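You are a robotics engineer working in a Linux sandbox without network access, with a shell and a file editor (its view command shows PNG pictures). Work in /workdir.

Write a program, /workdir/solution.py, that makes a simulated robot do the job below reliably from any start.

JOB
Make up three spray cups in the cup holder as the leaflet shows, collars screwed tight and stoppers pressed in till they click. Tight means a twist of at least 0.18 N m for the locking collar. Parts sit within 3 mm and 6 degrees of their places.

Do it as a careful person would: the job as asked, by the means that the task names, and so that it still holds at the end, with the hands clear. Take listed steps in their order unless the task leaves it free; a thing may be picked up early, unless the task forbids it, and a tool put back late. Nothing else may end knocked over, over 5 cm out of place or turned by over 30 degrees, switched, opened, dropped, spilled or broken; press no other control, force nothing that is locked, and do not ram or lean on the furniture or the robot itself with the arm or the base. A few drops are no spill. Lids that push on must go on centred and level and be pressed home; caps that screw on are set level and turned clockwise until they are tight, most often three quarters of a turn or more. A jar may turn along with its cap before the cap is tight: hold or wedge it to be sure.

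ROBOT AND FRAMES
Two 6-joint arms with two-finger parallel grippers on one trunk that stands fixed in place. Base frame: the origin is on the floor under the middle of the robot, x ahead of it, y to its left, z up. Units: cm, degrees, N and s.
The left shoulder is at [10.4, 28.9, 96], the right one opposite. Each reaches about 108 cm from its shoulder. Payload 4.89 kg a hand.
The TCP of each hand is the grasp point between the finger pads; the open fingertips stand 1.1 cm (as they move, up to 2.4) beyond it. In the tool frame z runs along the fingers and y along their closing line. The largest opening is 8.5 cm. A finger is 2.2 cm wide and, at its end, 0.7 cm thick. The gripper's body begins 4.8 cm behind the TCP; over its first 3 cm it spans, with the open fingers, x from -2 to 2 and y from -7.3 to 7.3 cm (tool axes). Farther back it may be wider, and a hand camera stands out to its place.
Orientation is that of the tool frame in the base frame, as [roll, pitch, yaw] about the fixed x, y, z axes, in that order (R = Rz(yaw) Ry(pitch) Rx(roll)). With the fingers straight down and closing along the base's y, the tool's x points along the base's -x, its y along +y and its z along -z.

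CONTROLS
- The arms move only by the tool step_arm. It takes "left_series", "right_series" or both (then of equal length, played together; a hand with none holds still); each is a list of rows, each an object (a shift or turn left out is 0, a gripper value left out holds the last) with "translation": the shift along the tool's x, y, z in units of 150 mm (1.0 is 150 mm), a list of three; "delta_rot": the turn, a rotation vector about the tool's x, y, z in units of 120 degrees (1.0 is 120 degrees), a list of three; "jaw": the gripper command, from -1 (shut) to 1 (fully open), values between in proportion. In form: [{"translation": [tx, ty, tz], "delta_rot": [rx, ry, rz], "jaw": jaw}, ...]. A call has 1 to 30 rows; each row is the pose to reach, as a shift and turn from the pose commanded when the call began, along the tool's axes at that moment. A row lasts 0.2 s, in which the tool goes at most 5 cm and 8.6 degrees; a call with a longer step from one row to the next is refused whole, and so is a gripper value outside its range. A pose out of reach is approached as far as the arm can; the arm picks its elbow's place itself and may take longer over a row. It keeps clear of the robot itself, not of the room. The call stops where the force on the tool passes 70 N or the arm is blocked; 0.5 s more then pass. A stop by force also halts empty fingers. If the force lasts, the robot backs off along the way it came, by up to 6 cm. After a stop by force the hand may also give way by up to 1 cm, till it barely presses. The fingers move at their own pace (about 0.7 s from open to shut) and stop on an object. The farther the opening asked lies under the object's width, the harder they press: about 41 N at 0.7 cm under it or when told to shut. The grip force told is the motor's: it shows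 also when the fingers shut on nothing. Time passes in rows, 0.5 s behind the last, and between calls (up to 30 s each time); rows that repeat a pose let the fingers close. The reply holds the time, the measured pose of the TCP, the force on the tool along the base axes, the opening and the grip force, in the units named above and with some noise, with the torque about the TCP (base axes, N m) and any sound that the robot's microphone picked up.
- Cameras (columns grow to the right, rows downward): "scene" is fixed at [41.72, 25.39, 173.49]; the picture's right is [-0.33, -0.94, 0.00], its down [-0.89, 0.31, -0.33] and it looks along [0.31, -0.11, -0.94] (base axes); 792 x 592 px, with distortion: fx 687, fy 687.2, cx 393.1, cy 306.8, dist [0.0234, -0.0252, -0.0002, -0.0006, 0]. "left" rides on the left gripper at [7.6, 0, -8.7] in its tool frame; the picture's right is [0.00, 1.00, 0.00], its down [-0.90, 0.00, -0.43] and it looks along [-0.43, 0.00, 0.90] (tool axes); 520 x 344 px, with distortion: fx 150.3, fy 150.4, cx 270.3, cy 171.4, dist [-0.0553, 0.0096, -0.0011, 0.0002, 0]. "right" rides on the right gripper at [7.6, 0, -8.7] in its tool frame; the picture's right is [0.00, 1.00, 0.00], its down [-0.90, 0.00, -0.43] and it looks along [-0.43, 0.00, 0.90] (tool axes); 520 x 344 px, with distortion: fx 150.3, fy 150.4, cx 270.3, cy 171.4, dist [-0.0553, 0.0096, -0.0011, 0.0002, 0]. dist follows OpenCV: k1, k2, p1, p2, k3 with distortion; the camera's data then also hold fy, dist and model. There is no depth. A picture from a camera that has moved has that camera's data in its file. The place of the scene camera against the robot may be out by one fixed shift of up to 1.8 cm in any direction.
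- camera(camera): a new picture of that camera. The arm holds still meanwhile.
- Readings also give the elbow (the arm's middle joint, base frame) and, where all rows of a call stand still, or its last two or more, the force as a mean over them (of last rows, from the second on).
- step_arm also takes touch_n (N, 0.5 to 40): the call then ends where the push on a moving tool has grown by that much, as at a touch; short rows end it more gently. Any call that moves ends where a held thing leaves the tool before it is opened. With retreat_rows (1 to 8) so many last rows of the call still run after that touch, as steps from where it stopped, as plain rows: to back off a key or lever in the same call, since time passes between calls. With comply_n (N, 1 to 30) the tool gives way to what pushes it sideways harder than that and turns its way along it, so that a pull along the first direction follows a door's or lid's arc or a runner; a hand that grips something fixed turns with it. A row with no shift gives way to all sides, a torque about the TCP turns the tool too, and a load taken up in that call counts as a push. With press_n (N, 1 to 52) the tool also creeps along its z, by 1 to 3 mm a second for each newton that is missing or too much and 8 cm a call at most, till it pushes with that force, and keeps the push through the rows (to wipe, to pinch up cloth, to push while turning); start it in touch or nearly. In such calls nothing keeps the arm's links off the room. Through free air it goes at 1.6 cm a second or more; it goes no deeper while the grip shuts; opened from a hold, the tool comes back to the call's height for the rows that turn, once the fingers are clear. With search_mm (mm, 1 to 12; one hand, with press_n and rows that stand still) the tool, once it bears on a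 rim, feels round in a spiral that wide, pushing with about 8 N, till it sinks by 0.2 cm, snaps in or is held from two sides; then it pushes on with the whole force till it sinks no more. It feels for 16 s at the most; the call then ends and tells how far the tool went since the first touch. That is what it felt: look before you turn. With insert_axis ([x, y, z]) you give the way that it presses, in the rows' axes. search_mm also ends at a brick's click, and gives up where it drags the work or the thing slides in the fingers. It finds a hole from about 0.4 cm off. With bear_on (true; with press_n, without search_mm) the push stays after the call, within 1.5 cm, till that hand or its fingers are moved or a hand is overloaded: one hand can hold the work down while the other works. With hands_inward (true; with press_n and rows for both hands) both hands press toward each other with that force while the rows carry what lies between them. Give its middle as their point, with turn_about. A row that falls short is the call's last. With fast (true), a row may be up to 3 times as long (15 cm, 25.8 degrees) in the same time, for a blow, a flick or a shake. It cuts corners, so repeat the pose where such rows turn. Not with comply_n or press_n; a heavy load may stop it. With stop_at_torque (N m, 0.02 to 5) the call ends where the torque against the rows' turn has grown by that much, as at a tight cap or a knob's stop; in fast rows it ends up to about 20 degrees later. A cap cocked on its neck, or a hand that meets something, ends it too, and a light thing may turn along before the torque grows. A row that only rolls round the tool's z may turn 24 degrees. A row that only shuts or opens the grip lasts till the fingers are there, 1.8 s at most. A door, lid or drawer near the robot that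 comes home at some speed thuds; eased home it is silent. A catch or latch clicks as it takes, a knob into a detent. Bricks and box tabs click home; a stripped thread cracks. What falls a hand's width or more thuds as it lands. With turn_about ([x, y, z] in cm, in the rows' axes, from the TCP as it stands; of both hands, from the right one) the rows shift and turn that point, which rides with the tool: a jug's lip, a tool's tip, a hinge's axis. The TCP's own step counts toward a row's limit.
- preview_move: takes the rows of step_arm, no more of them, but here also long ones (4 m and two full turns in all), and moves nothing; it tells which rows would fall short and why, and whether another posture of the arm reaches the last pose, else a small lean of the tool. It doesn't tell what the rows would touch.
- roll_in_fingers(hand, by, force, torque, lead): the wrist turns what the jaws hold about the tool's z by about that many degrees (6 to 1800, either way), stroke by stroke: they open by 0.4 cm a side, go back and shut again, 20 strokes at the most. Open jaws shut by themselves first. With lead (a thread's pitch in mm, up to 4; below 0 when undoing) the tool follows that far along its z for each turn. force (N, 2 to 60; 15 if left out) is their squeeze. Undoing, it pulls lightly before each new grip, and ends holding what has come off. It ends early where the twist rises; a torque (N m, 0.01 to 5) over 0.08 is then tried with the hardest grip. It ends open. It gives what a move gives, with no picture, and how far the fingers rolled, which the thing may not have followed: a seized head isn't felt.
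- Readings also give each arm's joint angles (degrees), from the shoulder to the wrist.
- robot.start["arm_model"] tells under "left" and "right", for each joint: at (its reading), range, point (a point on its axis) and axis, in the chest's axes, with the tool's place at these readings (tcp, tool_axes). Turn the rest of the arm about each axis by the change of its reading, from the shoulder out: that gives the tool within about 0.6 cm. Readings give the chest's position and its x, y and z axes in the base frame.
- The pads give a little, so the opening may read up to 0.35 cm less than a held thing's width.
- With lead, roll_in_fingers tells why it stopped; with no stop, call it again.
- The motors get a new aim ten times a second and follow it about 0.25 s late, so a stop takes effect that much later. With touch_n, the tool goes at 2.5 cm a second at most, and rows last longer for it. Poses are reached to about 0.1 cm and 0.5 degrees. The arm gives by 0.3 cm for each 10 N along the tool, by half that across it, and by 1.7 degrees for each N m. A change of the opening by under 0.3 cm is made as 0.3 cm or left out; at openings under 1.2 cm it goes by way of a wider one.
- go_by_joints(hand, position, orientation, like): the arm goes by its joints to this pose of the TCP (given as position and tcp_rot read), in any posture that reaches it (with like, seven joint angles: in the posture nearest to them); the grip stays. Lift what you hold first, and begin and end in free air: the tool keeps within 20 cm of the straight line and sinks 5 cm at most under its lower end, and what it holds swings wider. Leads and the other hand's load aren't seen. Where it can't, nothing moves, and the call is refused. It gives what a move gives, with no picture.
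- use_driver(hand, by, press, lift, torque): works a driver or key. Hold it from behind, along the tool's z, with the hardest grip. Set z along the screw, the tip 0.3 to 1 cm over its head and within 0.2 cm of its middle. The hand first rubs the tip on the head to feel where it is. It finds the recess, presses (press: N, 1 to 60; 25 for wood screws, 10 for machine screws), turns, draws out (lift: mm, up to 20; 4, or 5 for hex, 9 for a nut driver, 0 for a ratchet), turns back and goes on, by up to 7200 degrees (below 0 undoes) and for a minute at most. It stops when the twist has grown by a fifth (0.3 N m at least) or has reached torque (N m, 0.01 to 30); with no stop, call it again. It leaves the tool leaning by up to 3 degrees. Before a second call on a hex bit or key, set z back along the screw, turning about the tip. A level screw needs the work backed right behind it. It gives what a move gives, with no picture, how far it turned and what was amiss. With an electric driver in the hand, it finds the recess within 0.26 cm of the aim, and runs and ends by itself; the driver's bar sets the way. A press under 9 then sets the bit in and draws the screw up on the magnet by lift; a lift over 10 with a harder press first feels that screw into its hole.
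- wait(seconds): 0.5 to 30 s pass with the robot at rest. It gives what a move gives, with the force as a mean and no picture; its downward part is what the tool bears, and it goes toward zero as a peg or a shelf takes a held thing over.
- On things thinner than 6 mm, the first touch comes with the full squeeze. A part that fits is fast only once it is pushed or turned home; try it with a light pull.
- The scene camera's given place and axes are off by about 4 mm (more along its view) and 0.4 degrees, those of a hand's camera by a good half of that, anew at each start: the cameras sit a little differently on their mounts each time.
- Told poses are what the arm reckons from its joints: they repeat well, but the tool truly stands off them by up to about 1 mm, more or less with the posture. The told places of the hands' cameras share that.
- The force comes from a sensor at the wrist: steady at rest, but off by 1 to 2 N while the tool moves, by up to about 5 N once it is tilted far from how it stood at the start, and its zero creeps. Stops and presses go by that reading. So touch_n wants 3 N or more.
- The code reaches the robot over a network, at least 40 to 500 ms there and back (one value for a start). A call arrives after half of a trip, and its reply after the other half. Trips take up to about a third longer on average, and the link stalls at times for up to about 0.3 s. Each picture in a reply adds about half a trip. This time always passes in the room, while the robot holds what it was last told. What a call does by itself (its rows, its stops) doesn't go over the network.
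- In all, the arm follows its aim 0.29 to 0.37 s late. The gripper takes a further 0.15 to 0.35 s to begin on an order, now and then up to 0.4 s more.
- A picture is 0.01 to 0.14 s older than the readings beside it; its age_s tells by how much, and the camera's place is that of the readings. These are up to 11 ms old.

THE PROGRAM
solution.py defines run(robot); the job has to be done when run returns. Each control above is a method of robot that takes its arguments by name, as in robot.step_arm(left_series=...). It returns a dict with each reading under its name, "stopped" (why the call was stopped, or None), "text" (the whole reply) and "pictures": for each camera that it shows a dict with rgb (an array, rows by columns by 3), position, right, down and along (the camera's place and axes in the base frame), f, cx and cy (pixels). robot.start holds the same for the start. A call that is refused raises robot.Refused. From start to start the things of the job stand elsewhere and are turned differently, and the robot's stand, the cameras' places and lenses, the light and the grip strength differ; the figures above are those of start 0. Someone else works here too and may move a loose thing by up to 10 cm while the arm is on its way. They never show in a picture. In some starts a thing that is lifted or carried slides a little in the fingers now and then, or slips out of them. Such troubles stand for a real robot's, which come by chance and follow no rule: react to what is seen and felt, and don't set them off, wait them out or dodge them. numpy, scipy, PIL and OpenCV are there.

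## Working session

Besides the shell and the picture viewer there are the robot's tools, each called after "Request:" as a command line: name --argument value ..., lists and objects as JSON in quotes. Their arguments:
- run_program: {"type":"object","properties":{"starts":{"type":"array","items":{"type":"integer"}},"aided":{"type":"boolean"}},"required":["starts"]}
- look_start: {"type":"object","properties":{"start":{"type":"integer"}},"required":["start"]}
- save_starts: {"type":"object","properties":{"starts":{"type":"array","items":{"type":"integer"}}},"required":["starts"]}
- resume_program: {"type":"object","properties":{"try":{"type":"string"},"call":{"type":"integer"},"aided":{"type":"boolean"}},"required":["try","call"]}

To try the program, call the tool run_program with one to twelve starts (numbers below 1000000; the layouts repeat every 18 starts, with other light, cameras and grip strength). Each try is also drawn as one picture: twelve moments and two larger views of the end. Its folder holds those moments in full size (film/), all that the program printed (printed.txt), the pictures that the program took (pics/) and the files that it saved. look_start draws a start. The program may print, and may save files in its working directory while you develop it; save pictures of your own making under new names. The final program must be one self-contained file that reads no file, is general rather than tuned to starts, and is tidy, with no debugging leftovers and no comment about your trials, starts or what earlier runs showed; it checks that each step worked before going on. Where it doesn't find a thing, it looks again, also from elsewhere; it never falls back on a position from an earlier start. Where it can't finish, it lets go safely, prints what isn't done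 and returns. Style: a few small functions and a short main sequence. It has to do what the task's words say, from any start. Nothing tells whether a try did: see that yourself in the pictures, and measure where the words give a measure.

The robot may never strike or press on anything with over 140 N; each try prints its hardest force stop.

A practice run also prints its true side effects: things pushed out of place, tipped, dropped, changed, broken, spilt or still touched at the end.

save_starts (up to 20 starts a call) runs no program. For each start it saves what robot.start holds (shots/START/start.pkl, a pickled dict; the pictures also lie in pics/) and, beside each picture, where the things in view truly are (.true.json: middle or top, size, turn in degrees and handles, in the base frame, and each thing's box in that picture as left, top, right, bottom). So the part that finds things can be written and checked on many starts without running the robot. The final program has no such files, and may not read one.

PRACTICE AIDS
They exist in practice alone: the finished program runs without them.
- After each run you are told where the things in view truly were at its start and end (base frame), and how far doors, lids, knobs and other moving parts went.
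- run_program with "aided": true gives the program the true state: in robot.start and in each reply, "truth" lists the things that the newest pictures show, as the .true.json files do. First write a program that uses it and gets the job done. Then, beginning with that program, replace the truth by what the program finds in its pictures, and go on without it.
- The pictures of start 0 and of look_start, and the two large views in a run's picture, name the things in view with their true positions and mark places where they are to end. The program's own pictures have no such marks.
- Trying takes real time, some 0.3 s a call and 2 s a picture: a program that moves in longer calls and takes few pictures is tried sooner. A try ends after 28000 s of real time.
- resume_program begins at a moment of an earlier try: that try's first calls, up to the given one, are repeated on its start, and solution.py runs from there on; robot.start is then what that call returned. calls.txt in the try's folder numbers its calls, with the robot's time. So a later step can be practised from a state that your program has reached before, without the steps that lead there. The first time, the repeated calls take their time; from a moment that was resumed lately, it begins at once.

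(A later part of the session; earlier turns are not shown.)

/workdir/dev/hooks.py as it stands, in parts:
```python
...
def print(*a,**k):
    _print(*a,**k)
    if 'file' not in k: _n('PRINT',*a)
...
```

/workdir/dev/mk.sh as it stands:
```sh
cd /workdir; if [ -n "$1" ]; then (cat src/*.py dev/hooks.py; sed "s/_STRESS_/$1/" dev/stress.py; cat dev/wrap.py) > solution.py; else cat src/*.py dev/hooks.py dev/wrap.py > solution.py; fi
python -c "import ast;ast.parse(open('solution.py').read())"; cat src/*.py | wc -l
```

View /workdir/runs/030_start1002/film.png

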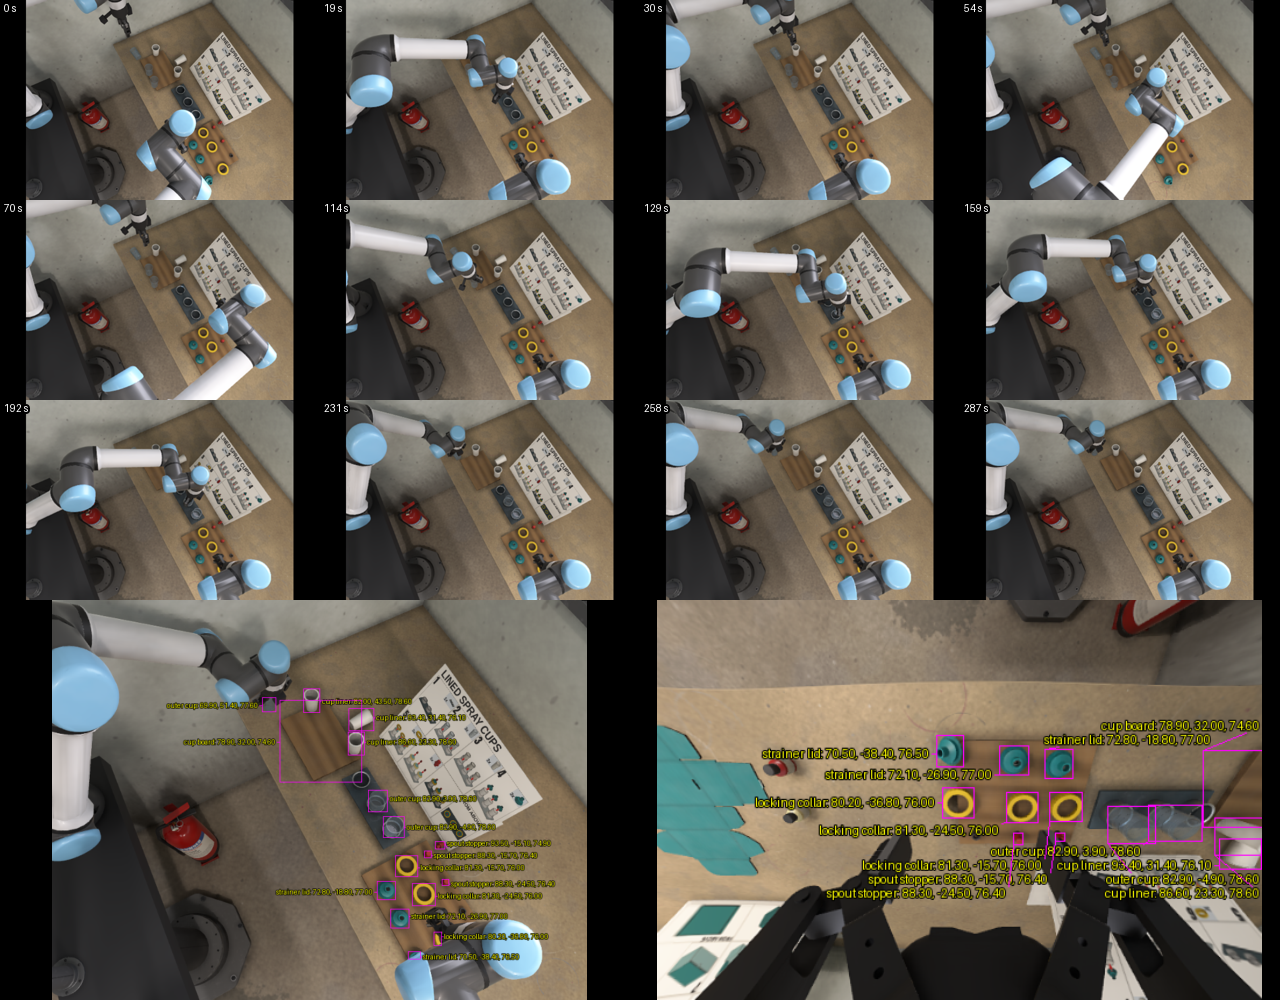

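```bash
cd /workdir; tail -45 runs/030_start1002/calls.txt | cut -c1-260; echo; tail -42 runs/030_start1009/calls.txt | cut -c1-260; ls runs/030_start1002/pics | tail
```

```text
81 172.6 s step_arm
82 174.1 s step_arm
83 175.4 s step_arm
84 178.0 s step_arm
85 179.5 s step_arm
86 181.0 s step_arm
87 184.6 s step_arm
88 185.7 s step_arm
89 192.2 s step_arm
90 194.2 s step_arm
91 195.8 s step_arm
92 197.3 s step_arm
93 202.3 s step_arm
94 202.6 s camera
95 218.0 s step_arm
96 219.4 s step_arm
97 219.7 s camera
98 221.5 s step_arm
99 223.9 s step_arm
100 226.2 s step_arm
101 226.5 s camera
102 228.5 s step_arm
103 231.4 s step_arm
104 233.7 s step_arm
105 235.1 s step_arm
106 236.4 s step_arm
107 240.4 s step_arm
108 243.9 s step_arm
109 245.2 s step_arm
110 249.2 s step_arm
111 252.8 s step_arm
112 254.1 s step_arm
113 257.6 s step_arm
114 258.9 s step_arm
115 262.5 s step_arm
116 263.8 s step_arm
117 267.3 s step_arm
118 268.6 s step_arm
119 272.2 s step_arm
120 273.5 s step_arm
121 277.1 s step_arm
122 278.4 s step_arm
123 282.1 s step_arm
124 283.4 s step_arm
125 287.2 s step_arm

83 170.6 s step_arm
84 172.0 s step_arm
85 173.4 s step_arm
86 176.1 s step_arm
87 177.1 s step_arm
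88 183.6 s step_arm
89 185.4 s step_arm
90 186.8 s step_arm
91 188.2 s step_arm
92 192.2 s step_arm
93 192.3 s camera
94 211.3 s step_arm
95 212.7 s step_arm
96 212.8 s camera
97 214.6 s step_arm
98 216.0 s step_arm
99 218.1 s step_arm
100 218.3 s camera
101 220.2 s step_arm
102 223.2 s step_arm
103 225.2 s step_arm
104 226.7 s step_arm
105 227.9 s step_arm
106 230.9 s step_arm
107 234.6 s step_arm
108 235.8 s step_arm
109 238.9 s step_arm
110 242.5 s step_arm
111 243.7 s step_arm
112 247.2 s step_arm
113 248.4 s step_arm
114 251.9 s step_arm
115 253.2 s step_arm
116 256.7 s step_arm
117 257.9 s step_arm
118 261.4 s step_arm
119 262.6 s step_arm
120 266.1 s step_arm
121 267.4 s step_arm
122 271.1 s step_arm
123 272.3 s step_arm
124 275.9 s step_arm
094_left.json
094_left.png
097_left.json
097_left.png
117_left.json
117_left.png
121_left.json
121_left.png
125_left.json
125_left.png
```

```bash
cd /workdir && sh dev/mk.sh
```

```text
1236
```

Request:
run_program --starts '[1002,1009]' --aided true

```text
start 1002: the program ran to its end; ended at 1505 s after 622 calls; force stops 0; side effects: none; picture: runs/031_start1002/film.png
truly, at the start (base frame, cm): outer cup middle [70.0, 49.0, 76.3], turned 10.0 degrees; cup liner middle [82.0, 43.5, 78.6], turned 5.0 degrees; strainer lid middle [72.8, -18.8, 77.0], turned 14.0 degrees; outer cup middle [71.7, 32.8, 78.8], turned -99.0 degrees; cup liner middle [93.4, 31.4, 76.1], turned -86.0 degrees; strainer lid middle [72.1, -26.9, 77.0], turned -173.0 degrees; outer cup middle [70.8, 23.9, 78.8], turned -61.0 degrees; cup liner middle [86.6, 23.3, 78.6], turned -179.0 degrees; strainer lid middle [70.5, -38.4, 76.5], turned 40.0 degrees; locking collar middle [81.3, -15.7, 76.0], turned -90.0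 degrees; spout stopper middle [88.3, -15.7, 76.4], turned -90.0 degrees; locking collar middle [81.3, -24.5, 76.0], turned -90.0 degrees; spout stopper middle [88.3, -24.5, 76.4], turned -90.0 degrees; locking collar middle [80.2, -36.8, 76.0], turned 75.0 degrees; spout stopper middle [93.5, -15.1, 74.9], turned 80.0 degrees; lid board middle [79.9, -24.5, 75.0], turned -90.0 degrees
truly, at the end (base frame, cm): outer cup middle [83.0, 12.7, 78.6], turned 104.0 degrees; cup liner middle [83.0, -4.7, 78.9], turned -162.0 degrees; strainer lid middle [82.9, 4.0, 83.4], turned -83.0 degrees; outer cup middle [82.9, 3.9, 78.6], turned 79.0 degrees; cup liner middle [83.0, 12.8, 78.9], turned 58.0 degrees; strainer lid middle [83.0, 12.8, 83.4], turned 88.0 degrees; outer cup middle [82.9, -4.7, 78.6], turned 116.0 degrees; cup liner middle [83.0, 3.9, 78.9], turned 6.0 degrees; strainer lid middle [83.0, -4.8, 83.4], turned 32.0 degrees; locking collar middle [82.9, -4.7, 82.2], turned 180.0 degrees; spout stopper middle [83.0, 12.8, 85.6], turned -67.0 degrees; locking collar middle [82.9, 3.9, 82.2], turned 154.0 degrees; spout stopper middle [82.9, 4.0, 85.6], turned -70.0 degrees; locking collar middle [83.0, 12.7, 82.2], turned 9.0 degrees; spout stopper middle [83.0, -4.8, 85.6], turned 166.0 degrees; cup board middle [78.9, 32.0, 74.6], turned -90.0 degrees
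cup 2: stopped in row 2 (left hand): the held thing left the tool; the commanded pose is now the measured one

start 1009: the program ran to its end; ended at 1437 s after 553 calls; force stops 0; side effects: none; picture: runs/031_start1009/film.png
truly, at the start (base frame, cm): outer cup middle [54.6, 44.3, 76.3], turned 85.0 degrees; cup liner middle [71.9, 48.7, 78.6], turned 83.0 degrees; strainer lid middle [62.7, -10.7, 77.0], turned -90.0 degrees; outer cup middle [64.7, 37.0, 78.8], turned -90.0 degrees; cup liner middle [60.8, 21.7, 77.4], turned 24.0 degrees; strainer lid middle [62.7, -19.5, 77.0], turned -90.0 degrees; outer cup middle [75.1, 37.5, 78.8], turned 139.0 degrees; cup liner middle [81.2, 34.0, 76.1], turned 114.0 degrees; strainer lid middle [60.7, -30.2, 77.0], turned -126.0 degrees; locking collar middle [71.3, -10.7, 76.0], turned -90.0 degrees; spout stopper middle [77.7, -15.3, 76.1], turned -60.0 degrees; locking collar middle [71.3, -19.5, 76.0], turned -90.0 degrees; spout stopper middle [78.3, -19.5, 76.4], turned -90.0 degrees; locking collar middle [69.4, -32.6, 75.8], turned -112.0 degrees; spout stopper middle [85.8, -30.5, 74.9], turned 151.0 degrees; cup board middle [68.9, 37.0, 74.6], turned -90.0 degrees
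truly, at the end (base frame, cm): outer cup middle [72.9, 17.7, 78.6], turned -176.0 degrees; cup liner middle [72.9, 0.1, 78.9], turned 27.0 degrees; strainer lid middle [73.0, 8.8, 83.4], turned -70.0 degrees; outer cup middle [72.9, 0.1, 78.6], turned -118.0 degrees; cup liner middle [72.9, 8.8, 78.9], turned -3.0 degrees; strainer lid middle [62.7, -19.5, 77.0], turned -90.0 degrees; outer cup middle [72.9, 8.9, 78.6], turned 73.0 degrees; cup liner middle [72.9, 17.6, 78.9], turned 70.0 degrees; strainer lid middle [72.9, 17.6, 83.4], turned -92.0 degrees; locking collar middle [71.3, -10.7, 76.0], turned -90.0 degrees; spout stopper middle [77.7, -15.3, 76.1], turned -60.0 degrees; locking collar middle [71.3, -19.5, 76.0], turned -90.0 degrees; spout stopper middle [78.3, -19.5, 76.4], turned -90.0 degrees; locking collar middle [69.4, -32.6, 75.8], turned -112.0 degrees; spout stopper middle [85.8, -30.5, 74.9], turned 151.0 degrees; lid board middle [69.9, -19.5, 75.0], turned -90.0 degrees
lid 3: the top of the stack is not as it should be
lid 3: the top of the stack is not as it should be
lid 3: the top of the stack is not as it should be
lid 1: the top of the stack is not as it should be
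lid 1: the top of the stack is not as it should be
lid 1: the top of the stack is not as it should be
lid 1: the top of the stack is not as it should be
lid 1: the top of the stack is not as it should be
lid 1: the top of the stack is not as it should be
lid 1: the top of the stack is not as it should be
lid 1: the top of the stack is not as it should be
Stopped: lid 1 could not be put in place. Not done: lid 1, collar 3, collar 2, collar 1, stopper 3, stopper 2, stopper 1
```

```bash
cd /workdir && grep '^#' runs/031_start1009/log.txt | cut -c1-220 | head -120
```

```text
# t67 c48 FOUND cup:3 liner:3 lid:3 collar:3 stopper:3 sock 6 minmatch 0.61
# t109 c52 sight left 0 0 [0. 0.] 0.91 [72.95  0.22 77.25]
# t109 c52 PLAN cup [64.69 36.99 78.76] 0 left lean 0 h 6 tw 0 cost 0.0 | tilt 0 roll -3 -> [72.95  0.22 78.6 ] tilt 0 roll -2 
# t113 c55 approach True 0.65 err [-0.01  0.01 -0.07] tilt 0/0
# t123 c59 picked -0.04 37.0
# t132 c66 load err [ 0.07  0.03 -0.1 ] tilt 0/0
# t139 c67 lowered short -0.07 F [0.  0.  3.3] 
# t148 c72 sight left 0 1 [ 0.02 -0.08] 0.18 err [0.07 0.04 0.  ] tilt 0/0
# t153 c75 sight left 1 0 [-0.01 -0.04] 0.95 [72.94  9.02 77.25]
# t153 c75 PLAN cup [75.08 37.49 78.82] 0 left lean 0 h 6 tw 180 cost 0.2 | tilt 0 roll 5 -> [72.93  8.98 78.6 ] tilt 0 roll 44 
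# t158 c78 approach True 0.64 err [-0.03  0.    0.  ] tilt 0/0
# t167 c82 picked -0.01 37.3
# t176 c89 load err [-0.05  0.1  -0.07] tilt 0/1
# t183 c90 lowered short -0.03 F [0.  0.3 1.1] 
# t192 c95 sight left 1 1 [ 0.04 -0.09] 0.24 err [0.08 0.03 0.  ] tilt 0/0
# t192 c95 PLAN cup [54.53 44.23 76.22] 87 left lean 87 h 3.8 tw 180 cost 4.5 | tilt 0 roll 20 -> [61.93 13.04 76.33] tilt 0 roll -60 STAGE
# t218 c102 approach True 0.68 err [-0.06 -0.03 -0.14] tilt 87/87
# t226 c106 picked -0.05 37.2
# t234 c110 load err [ 0.04  0.03 -0.11] tilt 87/87
# t239 c111 lowered short -0.16 F [0.3 0.2 1. ] 
# t249 c118 sight left 2 0 [-0.02 -0.02] 0.93 [72.93 17.82 77.25]
# t249 c118 PLAN cup [61.93 12.96 76.24] 87 left lean 30 h 6.2 tw 0 cost 3.9 | tilt 57 roll 102 -> [72.91 17.8  78.6 ] tilt 30 roll 23 
# t262 c126 approach True 0.71 err [ 0.02 -0.   -0.06] tilt 87/87
# t272 c130 picked -0.11 37.0
# t282 c135 load err [0.07 0.07 0.14] tilt 0/1
# t289 c136 lowered short 0.11 F [1.7 0.  0.7] 
# t296 c141 sight left 2 1 [ 0.01 -0.11] 0.22 err [0.04 0.01 0.  ] tilt 0/0
# t299 c143 sight left 0 1 [ 0.02 -0.08] 0.19 err [0.07 0.04 0.  ] tilt 0/0
# t299 c143 PLAN liner [71.85 48.7  78.6 ] 0 left lean 0 h 6 tw 180 cost 0.1 | tilt 0 roll 3 -> [72.97  0.14 78.9 ] tilt 0 roll 18 
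# t303 c146 approach True 0.93 err [-0.03  0.01 -0.02] tilt 0/0
# t312 c150 picked -0.08 11.4
# t321 c156 load err [ 0.03  0.1  -0.05] tilt 0/0
# t332 c158 lowered short -0.3 F [0.1 0.9 0.7] 
# t341 c163 sight left 0 2 [-0.04 -0.08] 0.56 err [0.01 0.04 0.  ] tilt 0/0
# t344 c165 sight left 1 1 [ 0.04 -0.08] 0.23 err [0.08 0.04 0.  ] tilt 0/0
# t344 c165 PLAN liner [60.82 21.65 77.33] 0 left lean 0 h 6 tw 180 cost 0.1 | tilt 0 roll 3 -> [72.98  8.94 78.9 ] tilt 0 roll 24 
# t347 c168 approach True 0.67 err [ 0.03 -0.04 -0.04] tilt 0/0
# t357 c172 picked -0.05 9.5
# t361 c176 load err [ 0.03  0.05 -0.1 ] tilt 0/0
# t372 c178 lowered short -0.21 F [0.5 0.8 0.5] 
# t381 c183 sight left 1 2 [-0.02 -0.13] 0.67 err [ 0.02 -0.01  0.  ] tilt 0/0
# t383 c185 sight left 2 1 [ 0.02 -0.11] 0.22 err [0.05 0.01 0.  ] tilt 0/0
# t383 c185 PLAN liner [81.21 33.95 76.17] 85 left lean 55 h 6.1 tw 0 cost 6.5 | tilt 35 roll 0 -> [72.95 17.71 78.9 ] tilt 55 roll 18 
# t394 c192 approach True 0.61 err [ 0.05 -0.02  0.03] tilt 84/84
# t404 c196 picked -0.08 9.1
# t411 c201 load err [0.   0.03 0.07] tilt 0/2
# t421 c203 lowered short -0.26 F [2.6 0.2 0.8] 
# t429 c208 sight left 2 2 [-0.02 -0.17] 0.77 err [0.01 0.05 0.  ] tilt 0/0
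# t451 c212 PRINT lid 3: the top of the stack is not as it should be
# t468 c220 sight left 2 2 [-0.03 -0.21] 0.77 err [0.   0.01 0.  ] tilt 0/0
# t468 c220 ADOPTED [2, 2, 1] [2, 2, 2]
# t494 c240 FOUND cup:0 liner:0 lid:3 collar:3 stopper:3 sock 2 minmatch 0.57
# t532 c243 PRINT lid 3: the top of the stack is not as it should be
# t551 c253 sight left 2 2 [-0.02 -0.17] 0.72 err [0.01 0.05 0.  ] tilt 0/0
# t551 c253 ADOPTED [2, 2, 1] [2, 2, 2]
# t579 c273 FOUND cup:0 liner:0 lid:3 collar:3 stopper:3 sock 4 minmatch 0.58
# t615 c276 PRINT lid 3: the top of the stack is not as it should be
# t634 c285 sight left 2 2 [-0.03 -0.18] 0.76 err [0.   0.04 0.  ] tilt 0/0
# t634 c285 ADOPTED [2, 2, 1] [2, 2, 2]
# t660 c305 FOUND cup:0 liner:0 lid:3 collar:3 stopper:3 sock 3 minmatch 0.54
# t698 c308 sight right 2 2 [-0.08 -0.21] 0.48 err [-0.04  0.05  0.  ] tilt 0/0
# t698 c308 PLAN lid [ 60.68 -30.1   77.12] 0 right lean 30 h 2.85 tw 0 cost 3.0 | tilt 30 roll -1 -> [72.86 17.65 83.4 ] tilt 30 roll 3 
# t723 c315 approach True 0.89 err [0.03 0.11 0.15] tilt 0/0
# t731 c319 picked -0.01 26.9
# t738 c325 load err [-0.03  0.06  0.15] tilt 0/0
# t743 c326 lowered short 0.18 F [-2.2  0.6  2.3] 
# t753 c331 sight right 2 3 [-0.05 -0.2 ] 0.48 err [-0.01  0.05 -0.  ] tilt 0/0
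# t760 c333 sight right 1 2 [ 0.02 -0.15] 0.46 err [0.04 0.01 0.  ] tilt 0/0
# t760 c333 PLAN lid [ 62.74 -10.6   77.08] 0 right lean 0 h 2.6 tw 0 cost 0.4 | tilt 0 roll 5 -> [72.94  8.91 83.4 ] tilt 0 roll -2 
# t769 c336 approach True 0.76 err [0.02 0.08 0.09] tilt 0/0
# t778 c340 picked -0.01 29.5
# t783 c346 load err [-0.05  0.12  0.03] tilt 0/0
# t788 c347 lowered short 0.13 F [-0.3  0.4  0.9] 
# t797 c352 sight right 1 3 [ 0.1  -0.19] 0.4 err [ 0.02  0.07 -0.  ] tilt 0/0
# t802 c354 PRINT lid 1: the top of the stack is not as it should be
# t833 c359 sight left 0 2 [-0.06 -0.1 ] 0.57 err [-0.01  0.02  0.  ] tilt 0/0
# t833 c359 ADOPTED [1, 3, 3] [2, 3, 3]
# t863 c379 FOUND cup:0 liner:0 lid:1 collar:3 stopper:3 sock 3 minmatch 0.58
# t892 c382 PRINT lid 1: the top of the stack is not as it should be
# t924 c387 sight left 0 2 [-0.08 -0.08] 0.56 err [-0.03  0.04  0.  ] tilt 0/0
# t924 c387 ADOPTED [1, 3, 3] [2, 3, 3]
# t953 c407 FOUND cup:0 liner:0 lid:1 collar:3 stopper:3 sock 3 minmatch 0.59
# t982 c410 PRINT lid 1: the top of the stack is not as it should be
# t1012 c415 sight left 0 2 [-0.06 -0.06] 0.56 err [-0.01  0.06  0.  ] tilt 0/0
# t1012 c415 ADOPTED [1, 3, 3] [2, 3, 3]
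# t1042 c435 FOUND cup:0 liner:0 lid:1 collar:3 stopper:3 sock 2 minmatch 0.58
# t1073 c438 PRINT lid 1: the top of the stack is not as it should be
# t1104 c444 sight left 0 2 [-0.05 -0.09] 0.53 err [-0.    0.03  0.  ] tilt 0/0
# t1104 c444 ADOPTED [1, 3, 3] [2, 3, 3]
# t1132 c464 FOUND cup:0 liner:0 lid:1 collar:3 stopper:3 sock 2 minmatch 0.56
# t1166 c467 PRINT lid 1: the top of the stack is not as it should be
# t1196 c472 sight left 0 2 [-0.08 -0.08] 0.57 err [-0.03  0.04  0.  ] tilt 0/0
# t1196 c472 ADOPTED [1, 3, 3] [2, 3, 3]
# t1222 c492 FOUND cup:0 liner:0 lid:1 collar:3 stopper:3 sock 3 minmatch 0.58
# t1252 c495 PRINT lid 1: the top of the stack is not as it should be
# t1282 c500 sight left 0 2 [-0.06 -0.08] 0.56 err [-0.01  0.04  0.  ] tilt 0/0
# t1282 c500 ADOPTED [1, 3, 3] [2, 3, 3]
# t1312 c520 FOUND cup:0 liner:0 lid:1 collar:3 stopper:3 sock 2 minmatch 0.57
# t1342 c523 PRINT lid 1: the top of the stack is not as it should be
# t1373 c528 sight left 0 2 [-0.09 -0.08] 0.57 err [-0.04  0.04  0.  ] tilt 0/0
# t1373 c528 ADOPTED [1, 3, 3] [2, 3, 3]
# t1402 c548 FOUND cup:0 liner:0 lid:1 collar:3 stopper:3 sock 2 minmatch 0.58
# t1431 c551 PRINT lid 1: the top of the stack is not as it should be
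# t1431 c551 PRINT Stopped: lid 1 could not be put in place. Not done: lid 1, collar 3, collar 2, collar 1, stopper 3, stopper 2, stopper 1
# END MB 233
```

```bash
cd /workdir && grep '^#' runs/031_start1002/log.txt | cut -c1-220 | head -50; cat runs/030_start1002/pics/097_left.json | head -40; ls runs/030_start1002/ runs/030_start1002/pics | tr '\n' ' '
```

```text
# t74 c48 FOUND cup:3 liner:3 lid:3 collar:3 stopper:3 sock 1 minmatch 0.6
# t108 c52 sight left 0 0 [-0.06 -0.03] 1.06 [82.92 -4.84 77.25]
# t108 c52 PLAN cup [70.82 23.84 78.86] 0 left lean 15 h 6.1 tw 0 cost 1.8 | tilt 15 roll -41 -> [82.86 -4.87 78.6 ] tilt 15 roll 8 
# t114 c55 approach True 0.60 err [0.01 0.   0.07] tilt 0/0
# t123 c59 picked -0.01 32.0
# t133 c66 load err [-0.05 -0.08  0.12] tilt 0/0
# t140 c67 lowered short 0.1 F [-0.2 -1.  -0.1] 
# t150 c72 sight left 0 1 [-0.    0.04] 0.19 err [ 0.02 -0.    0.  ] tilt 0/0
# t159 c75 sight left 1 0 [-0.02 -0.03] 1.15 [82.89  3.96 77.25]
# t159 c75 PLAN cup [71.69 32.77 78.86] 0 left lean 0 h 6 tw 180 cost 0.6 | tilt 0 roll 0 -> [82.87  3.93 78.6 ] tilt 0 roll 43 
# t165 c78 approach True 0.71 err [ 0.01 -0.02  0.06] tilt 0/0
# t174 c82 picked -0.01 31.5
# t180 c86 PRINT cup 2: stopped in row 2 (left hand): the held thing left the tool; the commanded pose is now the measured one
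# t189 c90 sight left 1 1 [-0.03  0.02] 0.31 err [-0.04 -0.02  0.  ] tilt 0/0
# t191 c92 ADOPTED [1, 0, 0] [1, 1, 0]
# t219 c111 FOUND cup:1 liner:3 lid:3 collar:3 stopper:3 sock 2 minmatch 0.62
# t219 c111 PLAN cup [69.95 49.04 76.29] 87 left lean 105 h 4.5 tw 180 cost 5.4 | tilt 18 roll 96 -> [72.45 11.94 76.33] tilt 18 roll -12 STAGE
# t248 c119 approach True 0.80 err [ 0.04  0.02 -0.04] tilt 87/87
# t256 c123 picked 0.0 32.3
# t266 c127 load err [-0.04  0.03 -0.  ] tilt 87/88
# t270 c128 lowered short -0.06 F [-0.2  0.5  0.7] 
# t281 c135 sight left 2 0 [ 0.   -0.04] 1.15 [82.87 12.76 77.25]
# t281 c135 PLAN cup [72.49 11.99 76.28] 87 left lean 30 h 6.2 tw 180 cost 3.8 | tilt 57 roll -12 -> [82.87 12.72 78.6 ] tilt 30 roll -81 
# t297 c143 approach True 0.70 err [-0.01 -0.01 -0.06] tilt 87/87
# t306 c147 picked -0.09 32.3
# t316 c152 load err [-0.01 -0.07  0.06] tilt 0/0
# t323 c153 lowered short 0.1 F [ 0.3 -1.2  2.1] 
# t330 c158 sight left 2 1 [-0.02 -0.01] 0.32 err [ 0.05 -0.05  0.  ] tilt 0/0
# t334 c160 sight left 0 1 [-0.01  0.02] 0.19 err [ 0.01 -0.02  0.  ] tilt 0/0
# t334 c160 PLAN liner [81.94 43.47 78.73] 0 left lean 15 h 6 tw 0 cost 1.8 | tilt 15 roll -2 -> [82.91 -4.82 78.9 ] tilt 15 roll 8 
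# t341 c163 approach True 0.88 err [-0.04 -0.02  0.1 ] tilt 0/0
# t351 c167 picked -0.1 9.3
# t360 c173 load err [-0.04  0.02  0.03] tilt 0/0
# t371 c175 lowered short -0.3 F [ 0.  -1.1 -0.1] 
# t383 c181 sight left 0 2 [-0.06  0.03] 0.86 err [-0.04  0.09  0.  ] tilt 0/0
# t386 c183 sight left 1 1 [-0.01  0.02] 0.32 err [-0.02 -0.02  0.  ] tilt 0/0
# t386 c183 PLAN liner [86.64 23.27 78.67] 0 left lean 0 h 6 tw 180 cost 0.7 | tilt 0 roll -15 -> [82.88  3.98 78.9 ] tilt 0 roll 23 
# t391 c186 approach True 0.77 err [ 0.03 -0.03  0.04] tilt 0/0
# t401 c190 picked -0.06 8.9
# t407 c196 load err [ 0.01 -0.1   0.05] tilt 0/1
# t419 c198 lowered short -0.31 F [-0.2  0.3 -0.3] 
# t429 c203 sight left 1 2 [0.   0.09] 0.94 err [-0.01  0.05  0.  ] tilt 0/0
# t429 c203 PLAN liner [93.47 31.39 76.13] 85 left lean 84 h 3.8 tw 0 cost 5.0 | tilt 1 roll -1 -> [72.45 11.94 76.17] tilt 0 roll 166 STAGE
# t451 c210 approach True 0.62 err [ 0.03 -0.    0.07] tilt 84/84
# t461 c214 picked 0.04 14.1
# t472 c219 load err [-0.07 -0.08  0.13] tilt 84/85
# t477 c220 lowered short 0.03 F [0.3 0.1 0.3] 
# t491 c227 sight left 2 1 [-0.02  0.  ] 0.33 err [ 0.05 -0.04  0.  ] tilt 0/0
# t491 c227 PLAN liner [72.4  11.98 76.12] 84 left lean 30 h 6 tw 180 cost 3.7 | tilt 54 roll -12 -> [82.85 12.76 78.9 ] tilt 30 roll -81 
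# t512 c234 approach True 0.60 err [-0.15 -0.03  0.06] tilt 84/84
{"position": [64.2, 32.99, 97.15], "right": [0.0261, 0.9997, -0.0048], "down": [0.903, -0.0215, 0.4291], "along": [0.4289, -0.0155, -0.9032], "f": 150.3, "cx": 270.3, "cy": 171.4, "fy": 150.4, "dist": [-0.0553, 0.0096, -0.0011, 0.0002, 0], "model": "radial", "age_s": 0.023}runs/030_start1002/: calls.txt film film.png pics printed.txt solution.py  runs/030_start1002/pics: 000_left.json 000_left.png 000_right.json 000_right.png 000_scene.json 000_scene.png 005_left.json 005_left.png 010_left.json 010_left.png 012_left.json 012_left.png 015_left.json 015_left.png 017_left.json 017_left.png 022_left.json 022_left.png 024_left.json 024_left.png 027_left.json 027_left.png 029_left.json 029_left.png 033_right.json 033_right.png 038_right.json 038_right.png 040_right.json 040_right.png 043_right.json 043_right.png 045_right.json 045_right.png 050_right.json 050_right.png 052_right.json 052_right.png 055_right.json 055_right.png 057_right.json 057_right.png 065_left.json 065_left.png 069_left.json 069_left.png 090_left.json 090_left.png 094_left.json 094_left.png 097_left.json 097_left.png 117_left.json 117_left.png 121_left.json 121_left.png 125_left.json 125_left.png 
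```

```bash
cd /workdir && cat > solution.py <<'EOF'
def run(robot):
    s=robot.start
    print({k:v for k,v in s.items() if k.startswith('left')}); print(s['text'][-300:])
    r=robot.camera(camera='left'); print([t for t in r['truth'] if 'outer' in t['name']])
    robot.camera(camera='scene')
EOF
for n in 117 121 125; do cut -c1-170 runs/030_start1002/pics/${n}_left.json; echo; done; ls runs/030_start1009/pics | tail -6;  for f in $(ls runs/030_start1009/pics/*.json | tail -3); do cut -c1-170 $f; echo; done
```

```text
{"position": [82.83, 4.03, 96.35], "right": [-0.9839, -0.179, -0.0034], "down": [-0.1631, 0.8879, 0.4303], "along": [-0.0739, 0.4239, -0.9027], "f": 150.3, "cx": 270.3, "

{"position": [69.9, 49.03, 92.65], "right": [0.501, 0.8655, 0.0043], "down": [0.7798, -0.4536, 0.4314], "along": [0.3753, -0.2128, -0.9021], "f": 150.3, "cx": 270.3, "cy"

{"position": [69.59, 52.34, 92.75], "right": [0.9949, 0.1006, -0.0032], "down": [0.1001, -0.9857, 0.1355], "along": [0.0105, -0.1351, -0.9907], "f": 150.3, "cx": 270.3, "

114_left.json
114_left.png
118_left.json
118_left.png
122_left.json
122_left.png
{"position": [72.94, 8.97, 96.33], "right": [-0.0029, 1.0, 0.0009], "down": [0.9012, 0.0022, 0.4334], "along": [0.4334, 0.0021, -0.9012], "f": 150.3, "cx": 270.3, "cy": 1

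{"position": [54.64, 44.19, 92.72], "right": [-0.3456, 0.9384, -0.0022], "down": [0.8493, 0.3138, 0.4243], "along": [0.3988, 0.1448, -0.9054], "f": 150.3, "cx": 270.3, "c

{"position": [46.61, 44.22, 90.79], "right": [0.005, 1.0, -0.0033], "down": [0.9, -0.0031, 0.4359], "along": [0.4359, -0.0052, -0.9], "f": 150.3, "cx": 270.3, "cy": 171.4
```

Request:
resume_program --try "030_start1002" --call 105 --aided true

```text
start 1002: the program ran to its end; ended at 236 s after 2 calls; force stops 0; side effects: cp cup1 is still touched; picture: runs/032_start1002/film.png
truly, at the start (base frame, cm): outer cup middle [70.0, 49.0, 76.3], turned 10.0 degrees; cup liner middle [82.0, 43.5, 78.6], turned 5.0 degrees; strainer lid middle [72.8, -18.8, 77.0], turned 14.0 degrees; outer cup middle [71.7, 32.8, 78.8], turned -99.0 degrees; cup liner middle [93.4, 31.4, 76.1], turned -86.0 degrees; strainer lid middle [72.1, -26.9, 77.0], turned -173.0 degrees; outer cup middle [70.8, 23.9, 78.8], turned -61.0 degrees; cup liner middle [86.6, 23.3, 78.6], turned -179.0 degrees; strainer lid middle [70.5, -38.4, 76.5], turned 40.0 degrees; locking collar middle [81.3, -15.7, 76.0], turned -90.0 degrees; spout stopper middle [88.3, -15.7, 76.4], turned -90.0 degrees; locking collar middle [81.3, -24.5, 76.0], turned -90.0 degrees; spout stopper middle [88.3, -24.5, 76.4], turned -90.0 degrees; locking collar middle [80.2, -36.8, 76.0], turned 75.0 degrees; spout stopper middle [93.5, -15.1, 74.9], turned 80.0 degrees; lid board middle [79.9, -24.5, 75.0], turned -90.0 degrees
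truly, at the end (base frame, cm): outer cup middle [70.0, 49.0, 78.2], turned 10.0 degrees; cup liner middle [82.0, 43.5, 78.6], turned 5.0 degrees; strainer lid middle [72.8, -18.8, 77.0], turned 14.0 degrees; outer cup middle [82.9, 3.9, 78.6], turned -153.0 degrees; cup liner middle [93.4, 31.4, 76.1], turned -86.0 degrees; strainer lid middle [72.1, -26.9, 77.0], turned -173.0 degrees; outer cup middle [82.9, -4.9, 78.6], turned -126.0 degrees; cup liner middle [86.6, 23.3, 78.6], turned -179.0 degrees; strainer lid middle [70.5, -38.4, 76.5], turned 40.0 degrees; locking collar middle [81.3, -15.7, 76.0], turned -90.0 degrees; spout stopper middle [88.3, -15.7, 76.4], turned -90.0 degrees; locking collar middle [81.3, -24.5, 76.0], turned -90.0 degrees; spout stopper middle [88.3, -24.5, 76.4], turned -90.0 degrees; locking collar middle [80.2, -36.8, 76.0], turned 75.0 degrees; spout stopper middle [93.5, -15.1, 74.9], turned 80.0 degrees; cup board middle [78.9, 32.0, 74.6], turned -90.0 degrees
{'left_position': [70.0, 49.31, 79.35], 'left_tcp_rot': [179.9, -18.0, 96.3], 'left_contact_force': [0.4, 0.6, -1.0], 'left_moment': [-0.07, 0.06, 0.0], 'left_opening': 4.72, 'left_finger_force': 32.8, 'left_joint angles': [-11.8, 37.3, 0.0, 97.9, 137.0, 107.9, -95.8], 'left_elbow': [31.32, 46.6, 129.78], "left joints allow a turn about the tool's z of": [80.0, -270.0]}
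_opening: 8.52
right_finger_force: 0.1
right_joint angles: [-4.7, 26.4, 0.0, 81.1, 107.2, 89.9, -4.8]
right_elbow: [24.92, -42.9, 134.09]
left joints allow a turn about the tool's z of: [80.0, -270.0]
chest position: [-0.02, 0.02, 96.0]
chest axes: [[1.0, 0.0, 0.0], [0.0, 1.0, 0.0], [0.0, 0.0, 1.0]]
[{'name': 'outer cup', 'centre': [70.0, 49.0, 78.2], 'size': [5.0, 5.0, 7.2], 'yaw': 10.0, 'tilt': 87, 'foot_top_z': [74.6, 81.9]}, {'name': 'outer cup', 'centre': [82.9, 3.9, 78.6], 'size': [5.0, 5.0, 7.2], 'yaw': -153.0, 'tilt': 0, 'foot_top_z': [75.0, 82.2]}, {'name': 'outer cup', 'centre': [82.9, -4.9, 78.6], 'size': [5.0, 5.0, 7.2], 'yaw': -126.0, 'tilt': 0, 'foot_top_z': [75.0, 82.2]}]
```

Request:
resume_program --try "030_start1002" --call 108 --aided true

```text
start 1002: the program ran to its end; ended at 245 s after 2 calls; force stops 0; side effects: cp cup1 is still touched; picture: runs/033_start1002/film.png
truly, at the start (base frame, cm): outer cup middle [70.0, 49.0, 76.3], turned 10.0 degrees; cup liner middle [82.0, 43.5, 78.6], turned 5.0 degrees; strainer lid middle [72.8, -18.8, 77.0], turned 14.0 degrees; outer cup middle [71.7, 32.8, 78.8], turned -99.0 degrees; cup liner middle [93.4, 31.4, 76.1], turned -86.0 degrees; strainer lid middle [72.1, -26.9, 77.0], turned -173.0 degrees; outer cup middle [70.8, 23.9, 78.8], turned -61.0 degrees; cup liner middle [86.6, 23.3, 78.6], turned -179.0 degrees; strainer lid middle [70.5, -38.4, 76.5], turned 40.0 degrees; locking collar middle [81.3, -15.7, 76.0], turned -90.0 degrees; spout stopper middle [88.3, -15.7, 76.4], turned -90.0 degrees; locking collar middle [81.3, -24.5, 76.0], turned -90.0 degrees; spout stopper middle [88.3, -24.5, 76.4], turned -90.0 degrees; locking collar middle [80.2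, -36.8, 76.0], turned 75.0 degrees; spout stopper middle [93.5, -15.1, 74.9], turned 80.0 degrees; lid board middle [79.9, -24.5, 75.0], turned -90.0 degrees
truly, at the end (base frame, cm): outer cup middle [70.1, 12.0, 77.6], turned 146.0 degrees; cup liner middle [82.0, 43.5, 78.6], turned 5.0 degrees; strainer lid middle [72.8, -18.8, 77.0], turned 14.0 degrees; outer cup middle [82.9, 3.9, 78.6], turned -153.0 degrees; cup liner middle [93.4, 31.4, 76.1], turned -86.0 degrees; strainer lid middle [72.1, -26.9, 77.0], turned -173.0 degrees; outer cup middle [82.9, -4.9, 78.6], turned -126.0 degrees; cup liner middle [86.6, 23.3, 78.6], turned -179.0 degrees; strainer lid middle [70.5, -38.4, 76.5], turned 40.0 degrees; locking collar middle [81.3, -15.7, 76.0], turned -90.0 degrees; spout stopper middle [88.3, -15.7, 76.4], turned -90.0 degrees; locking collar middle [81.3, -24.5, 76.0], turned -90.0 degrees; spout stopper middle [88.3, -24.5, 76.4], turned -90.0 degrees; locking collar middle [80.2, -36.8, 76.0], turned 75.0 degrees; spout stopper middle [93.5, -15.1, 74.9], turned 80.0 degrees; cup holder middle [82.9, 4.0, 75.7], turned -90.0 degrees
{'left_position': [72.14, 11.99, 81.7], 'left_tcp_rot': [179.9, -17.9, 180.0], 'left_contact_force': [-0.4, 0.3, 1.1], 'left_moment': [-0.07, 0.07, 0.01], 'left_opening': 4.84, 'left_finger_force': 33.3, 'left_joint angles': [12.5, 50.4, 0.0, 62.7, 95.6, 86.2, 11.9], 'left_elbow': [37.82, 34.2, 123.08], "left joints allow a turn about the tool's z of": [180.0, -160.0]}
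the tool's z of: [180.0, -160.0]
chest position: [-0.01, 0.02, 96.0]
chest axes: [[1.0, 0.0, -0.0001], [0.0, 1.0, 0.0], [0.0001, 0.0, 1.0]]
stopped in row 2 (left hand): the force on the tool changed by as much as was asked; the commanded pose now lies on the row's line, as far along as the tool got
[{'name': 'outer cup', 'centre': [70.1, 12.0, 77.6], 'size': [5.0, 5.0, 7.2], 'yaw': 146.0, 'tilt': 1, 'foot_top_z': [74.0, 81.3]}, {'name': 'outer cup', 'centre': [82.9, 3.9, 78.6], 'size': [5.0, 5.0, 7.2], 'yaw': -153.0, 'tilt': 0, 'foot_top_z': [75.0, 82.2]}, {'name': 'outer cup', 'centre': [82.9, -4.9, 78.6], 'size': [5.0, 5.0, 7.2], 'yaw': -126.0, 'tilt': 0, 'foot_top_z': [75.0, 82.2]}]
```

Request:
resume_program --try "030_start1009" --call 104 --aided true

```text
start 1009: the program ran to its end; ended at 227 s after 2 calls; force stops 0; side effects: cp cup1 is still touched; picture: runs/034_start1009/film.png
truly, at the start (base frame, cm): outer cup middle [54.6, 44.3, 76.3], turned 85.0 degrees; cup liner middle [71.9, 48.7, 78.6], turned 83.0 degrees; strainer lid middle [62.7, -10.7, 77.0], turned -90.0 degrees; outer cup middle [64.7, 37.0, 78.8], turned -90.0 degrees; cup liner middle [60.8, 21.7, 77.4], turned 24.0 degrees; strainer lid middle [62.7, -19.5, 77.0], turned -90.0 degrees; outer cup middle [75.1, 37.5, 78.8], turned 139.0 degrees; cup liner middle [81.2, 34.0, 76.1], turned 114.0 degrees; strainer lid middle [60.7, -30.2, 77.0], turned -126.0 degrees; locking collar middle [71.3, -10.7, 76.0], turned -90.0 degrees; spout stopper middle [77.7, -15.3, 76.1], turned -60.0 degrees; locking collar middle [71.3, -19.5, 76.0], turned -90.0 degrees; spout stopper middle [78.3, -19.5, 76.4], turned -90.0 degrees; locking collar middle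 [69.4, -32.6, 75.8], turned -112.0 degrees; spout stopper middle [85.8, -30.5, 74.9], turned 151.0 degrees; cup board middle [68.9, 37.0, 74.6], turned -90.0 degrees
truly, at the end (base frame, cm): outer cup middle [54.6, 44.3, 78.3], turned 85.0 degrees; cup liner middle [71.9, 48.7, 78.6], turned 83.0 degrees; strainer lid middle [62.7, -10.7, 77.0], turned -90.0 degrees; outer cup middle [72.9, 0.1, 78.6], turned -116.0 degrees; cup liner middle [60.8, 21.7, 77.4], turned 24.0 degrees; strainer lid middle [62.7, -19.5, 77.0], turned -90.0 degrees; outer cup middle [72.9, 9.0, 78.6], turned 123.0 degrees; cup liner middle [81.2, 34.0, 76.1], turned 114.0 degrees; strainer lid middle [60.7, -30.2, 77.0], turned -126.0 degrees; locking collar middle [71.3, -10.7, 76.0], turned -90.0 degrees; spout stopper middle [77.7, -15.3, 76.1], turned -60.0 degrees; locking collar middle [71.3, -19.5, 76.0], turned -90.0 degrees; spout stopper middle [78.3, -19.5, 76.4], turned -90.0 degrees; locking collar middle [69.4, -32.6, 75.8], turned -112.0 degrees; spout stopper middle [85.8, -30.5, 74.9], turned 151.0 degrees; cup board middle [68.9, 37.0, 74.6], turned -90.0 degrees
{'left_position': [54.3, 44.31, 79.0], 'left_tcp_rot': [179.7, 0.3, 179.2], 'left_contact_force': [-0.1, 0.7, -0.2], 'left_moment': [-0.09, -0.02, 0.01], 'left_opening': 4.67, 'left_finger_force': 36.7, 'left_joint angles': [-18.7, 20.3, 0.0, 126.3, 147.0, 90.2, -19.5], 'left_elbow': [20.19, 46.11, 135.88], "left joints allow a turn about the tool's z of": [150.0, -190.0]}
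_opening: 8.51
right_finger_force: 0.1
right_joint angles: [-0.5, 14.5, 0.0, 98.0, 112.6, 89.8, -0.6]
right_elbow: [16.71, -41.41, 137.1]
left joints allow a turn about the tool's z of: [150.0, -190.0]
chest position: [0.01, 0.0, 96.02]
chest axes: [[1.0, 0.0, 0.0], [0.0, 1.0, 0.0], [0.0, 0.0, 1.0]]
[{'name': 'outer cup', 'centre': [54.6, 44.3, 78.3], 'size': [5.0, 5.0, 7.2], 'yaw': 85.0, 'tilt': 87, 'foot_top_z': [74.6, 81.9]}, {'name': 'outer cup', 'centre': [72.9, 0.1, 78.6], 'size': [5.0, 5.0, 7.2], 'yaw': -116.0, 'tilt': 0, 'foot_top_z': [75.0, 82.2]}, {'name': 'outer cup', 'centre': [72.9, 9.0, 78.6], 'size': [5.0, 5.0, 7.2], 'yaw': 123.0, 'tilt': 0, 'foot_top_z': [75.0, 82.2]}]
```

Request:
resume_program --try "030_start1009" --call 107 --aided true

```text
start 1009: the program ran to its end; ended at 235 s after 2 calls; force stops 0; side effects: cp cup1 is still touched; picture: runs/035_start1009/film.png
truly, at the start (base frame, cm): outer cup middle [54.6, 44.3, 76.3], turned 85.0 degrees; cup liner middle [71.9, 48.7, 78.6], turned 83.0 degrees; strainer lid middle [62.7, -10.7, 77.0], turned -90.0 degrees; outer cup middle [64.7, 37.0, 78.8], turned -90.0 degrees; cup liner middle [60.8, 21.7, 77.4], turned 24.0 degrees; strainer lid middle [62.7, -19.5, 77.0], turned -90.0 degrees; outer cup middle [75.1, 37.5, 78.8], turned 139.0 degrees; cup liner middle [81.2, 34.0, 76.1], turned 114.0 degrees; strainer lid middle [60.7, -30.2, 77.0], turned -126.0 degrees; locking collar middle [71.3, -10.7, 76.0], turned -90.0 degrees; spout stopper middle [77.7, -15.3, 76.1], turned -60.0 degrees; locking collar middle [71.3, -19.5, 76.0], turned -90.0 degrees; spout stopper middle [78.3, -19.5, 76.4], turned -90.0 degrees; locking collar middle [69.4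, -32.6, 75.8], turned -112.0 degrees; spout stopper middle [85.8, -30.5, 74.9], turned 151.0 degrees; cup board middle [68.9, 37.0, 74.6], turned -90.0 degrees
truly, at the end (base frame, cm): outer cup middle [61.3, 12.4, 78.1], turned 82.0 degrees; cup liner middle [71.9, 48.7, 78.6], turned 83.0 degrees; strainer lid middle [62.7, -10.7, 77.0], turned -90.0 degrees; outer cup middle [72.9, 0.1, 78.6], turned -116.0 degrees; cup liner middle [65.1, 18.3, 76.1], turned -3.0 degrees; strainer lid middle [62.7, -19.5, 77.0], turned -90.0 degrees; outer cup middle [72.9, 9.0, 78.6], turned 123.0 degrees; cup liner middle [81.2, 34.0, 76.1], turned 114.0 degrees; strainer lid middle [60.7, -30.2, 77.0], turned -126.0 degrees; locking collar middle [71.3, -10.7, 76.0], turned -90.0 degrees; spout stopper middle [77.7, -15.3, 76.1], turned -60.0 degrees; locking collar middle [71.3, -19.5, 76.0], turned -90.0 degrees; spout stopper middle [78.3, -19.5, 76.4], turned -90.0 degrees; locking collar middle [69.4, -32.6, 75.8], turned -112.0 degrees; spout stopper middle [85.8, -30.5, 74.9], turned 151.0 degrees; cup holder middle [72.9, 9.0, 75.7], turned -90.0 degrees
{'left_position': [61.77, 12.95, 81.02], 'left_tcp_rot': [-179.8, 0.4, -135.4], 'left_contact_force': [0.0, 0.5, 2.1], 'left_moment': [-0.08, -0.03, 0.03], 'left_opening': 4.74, 'left_finger_force': 37.7, 'left_joint angles': [15.3, 32.2, 0.0, 100.9, 133.5, 90.3, 59.9], 'left_elbow': [27.69, 35.31, 131.98], "left joints allow a turn about the tool's z of": [230.0, -110.0]}
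n about the tool's z of: [230.0, -110.0]
chest position: [0.01, 0.0, 96.02]
chest axes: [[1.0, 0.0, 0.0], [0.0, 1.0, 0.0], [0.0, 0.0, 1.0]]
stopped in row 2 (left hand): the force on the tool changed by as much as was asked; the commanded pose now lies on the row's line, as far along as the tool got
[{'name': 'outer cup', 'centre': [61.3, 12.4, 78.1], 'size': [5.0, 5.0, 7.2], 'yaw': 82.0, 'tilt': 28, 'foot_top_z': [73.3, 82.9]}, {'name': 'outer cup', 'centre': [72.9, 0.1, 78.6], 'size': [5.0, 5.0, 7.2], 'yaw': -116.0, 'tilt': 0, 'foot_top_z': [75.0, 82.2]}, {'name': 'outer cup', 'centre': [72.9, 9.0, 78.6], 'size': [5.0, 5.0, 7.2], 'yaw': 123.0, 'tilt': 0, 'foot_top_z': [75.0, 82.2]}]
```

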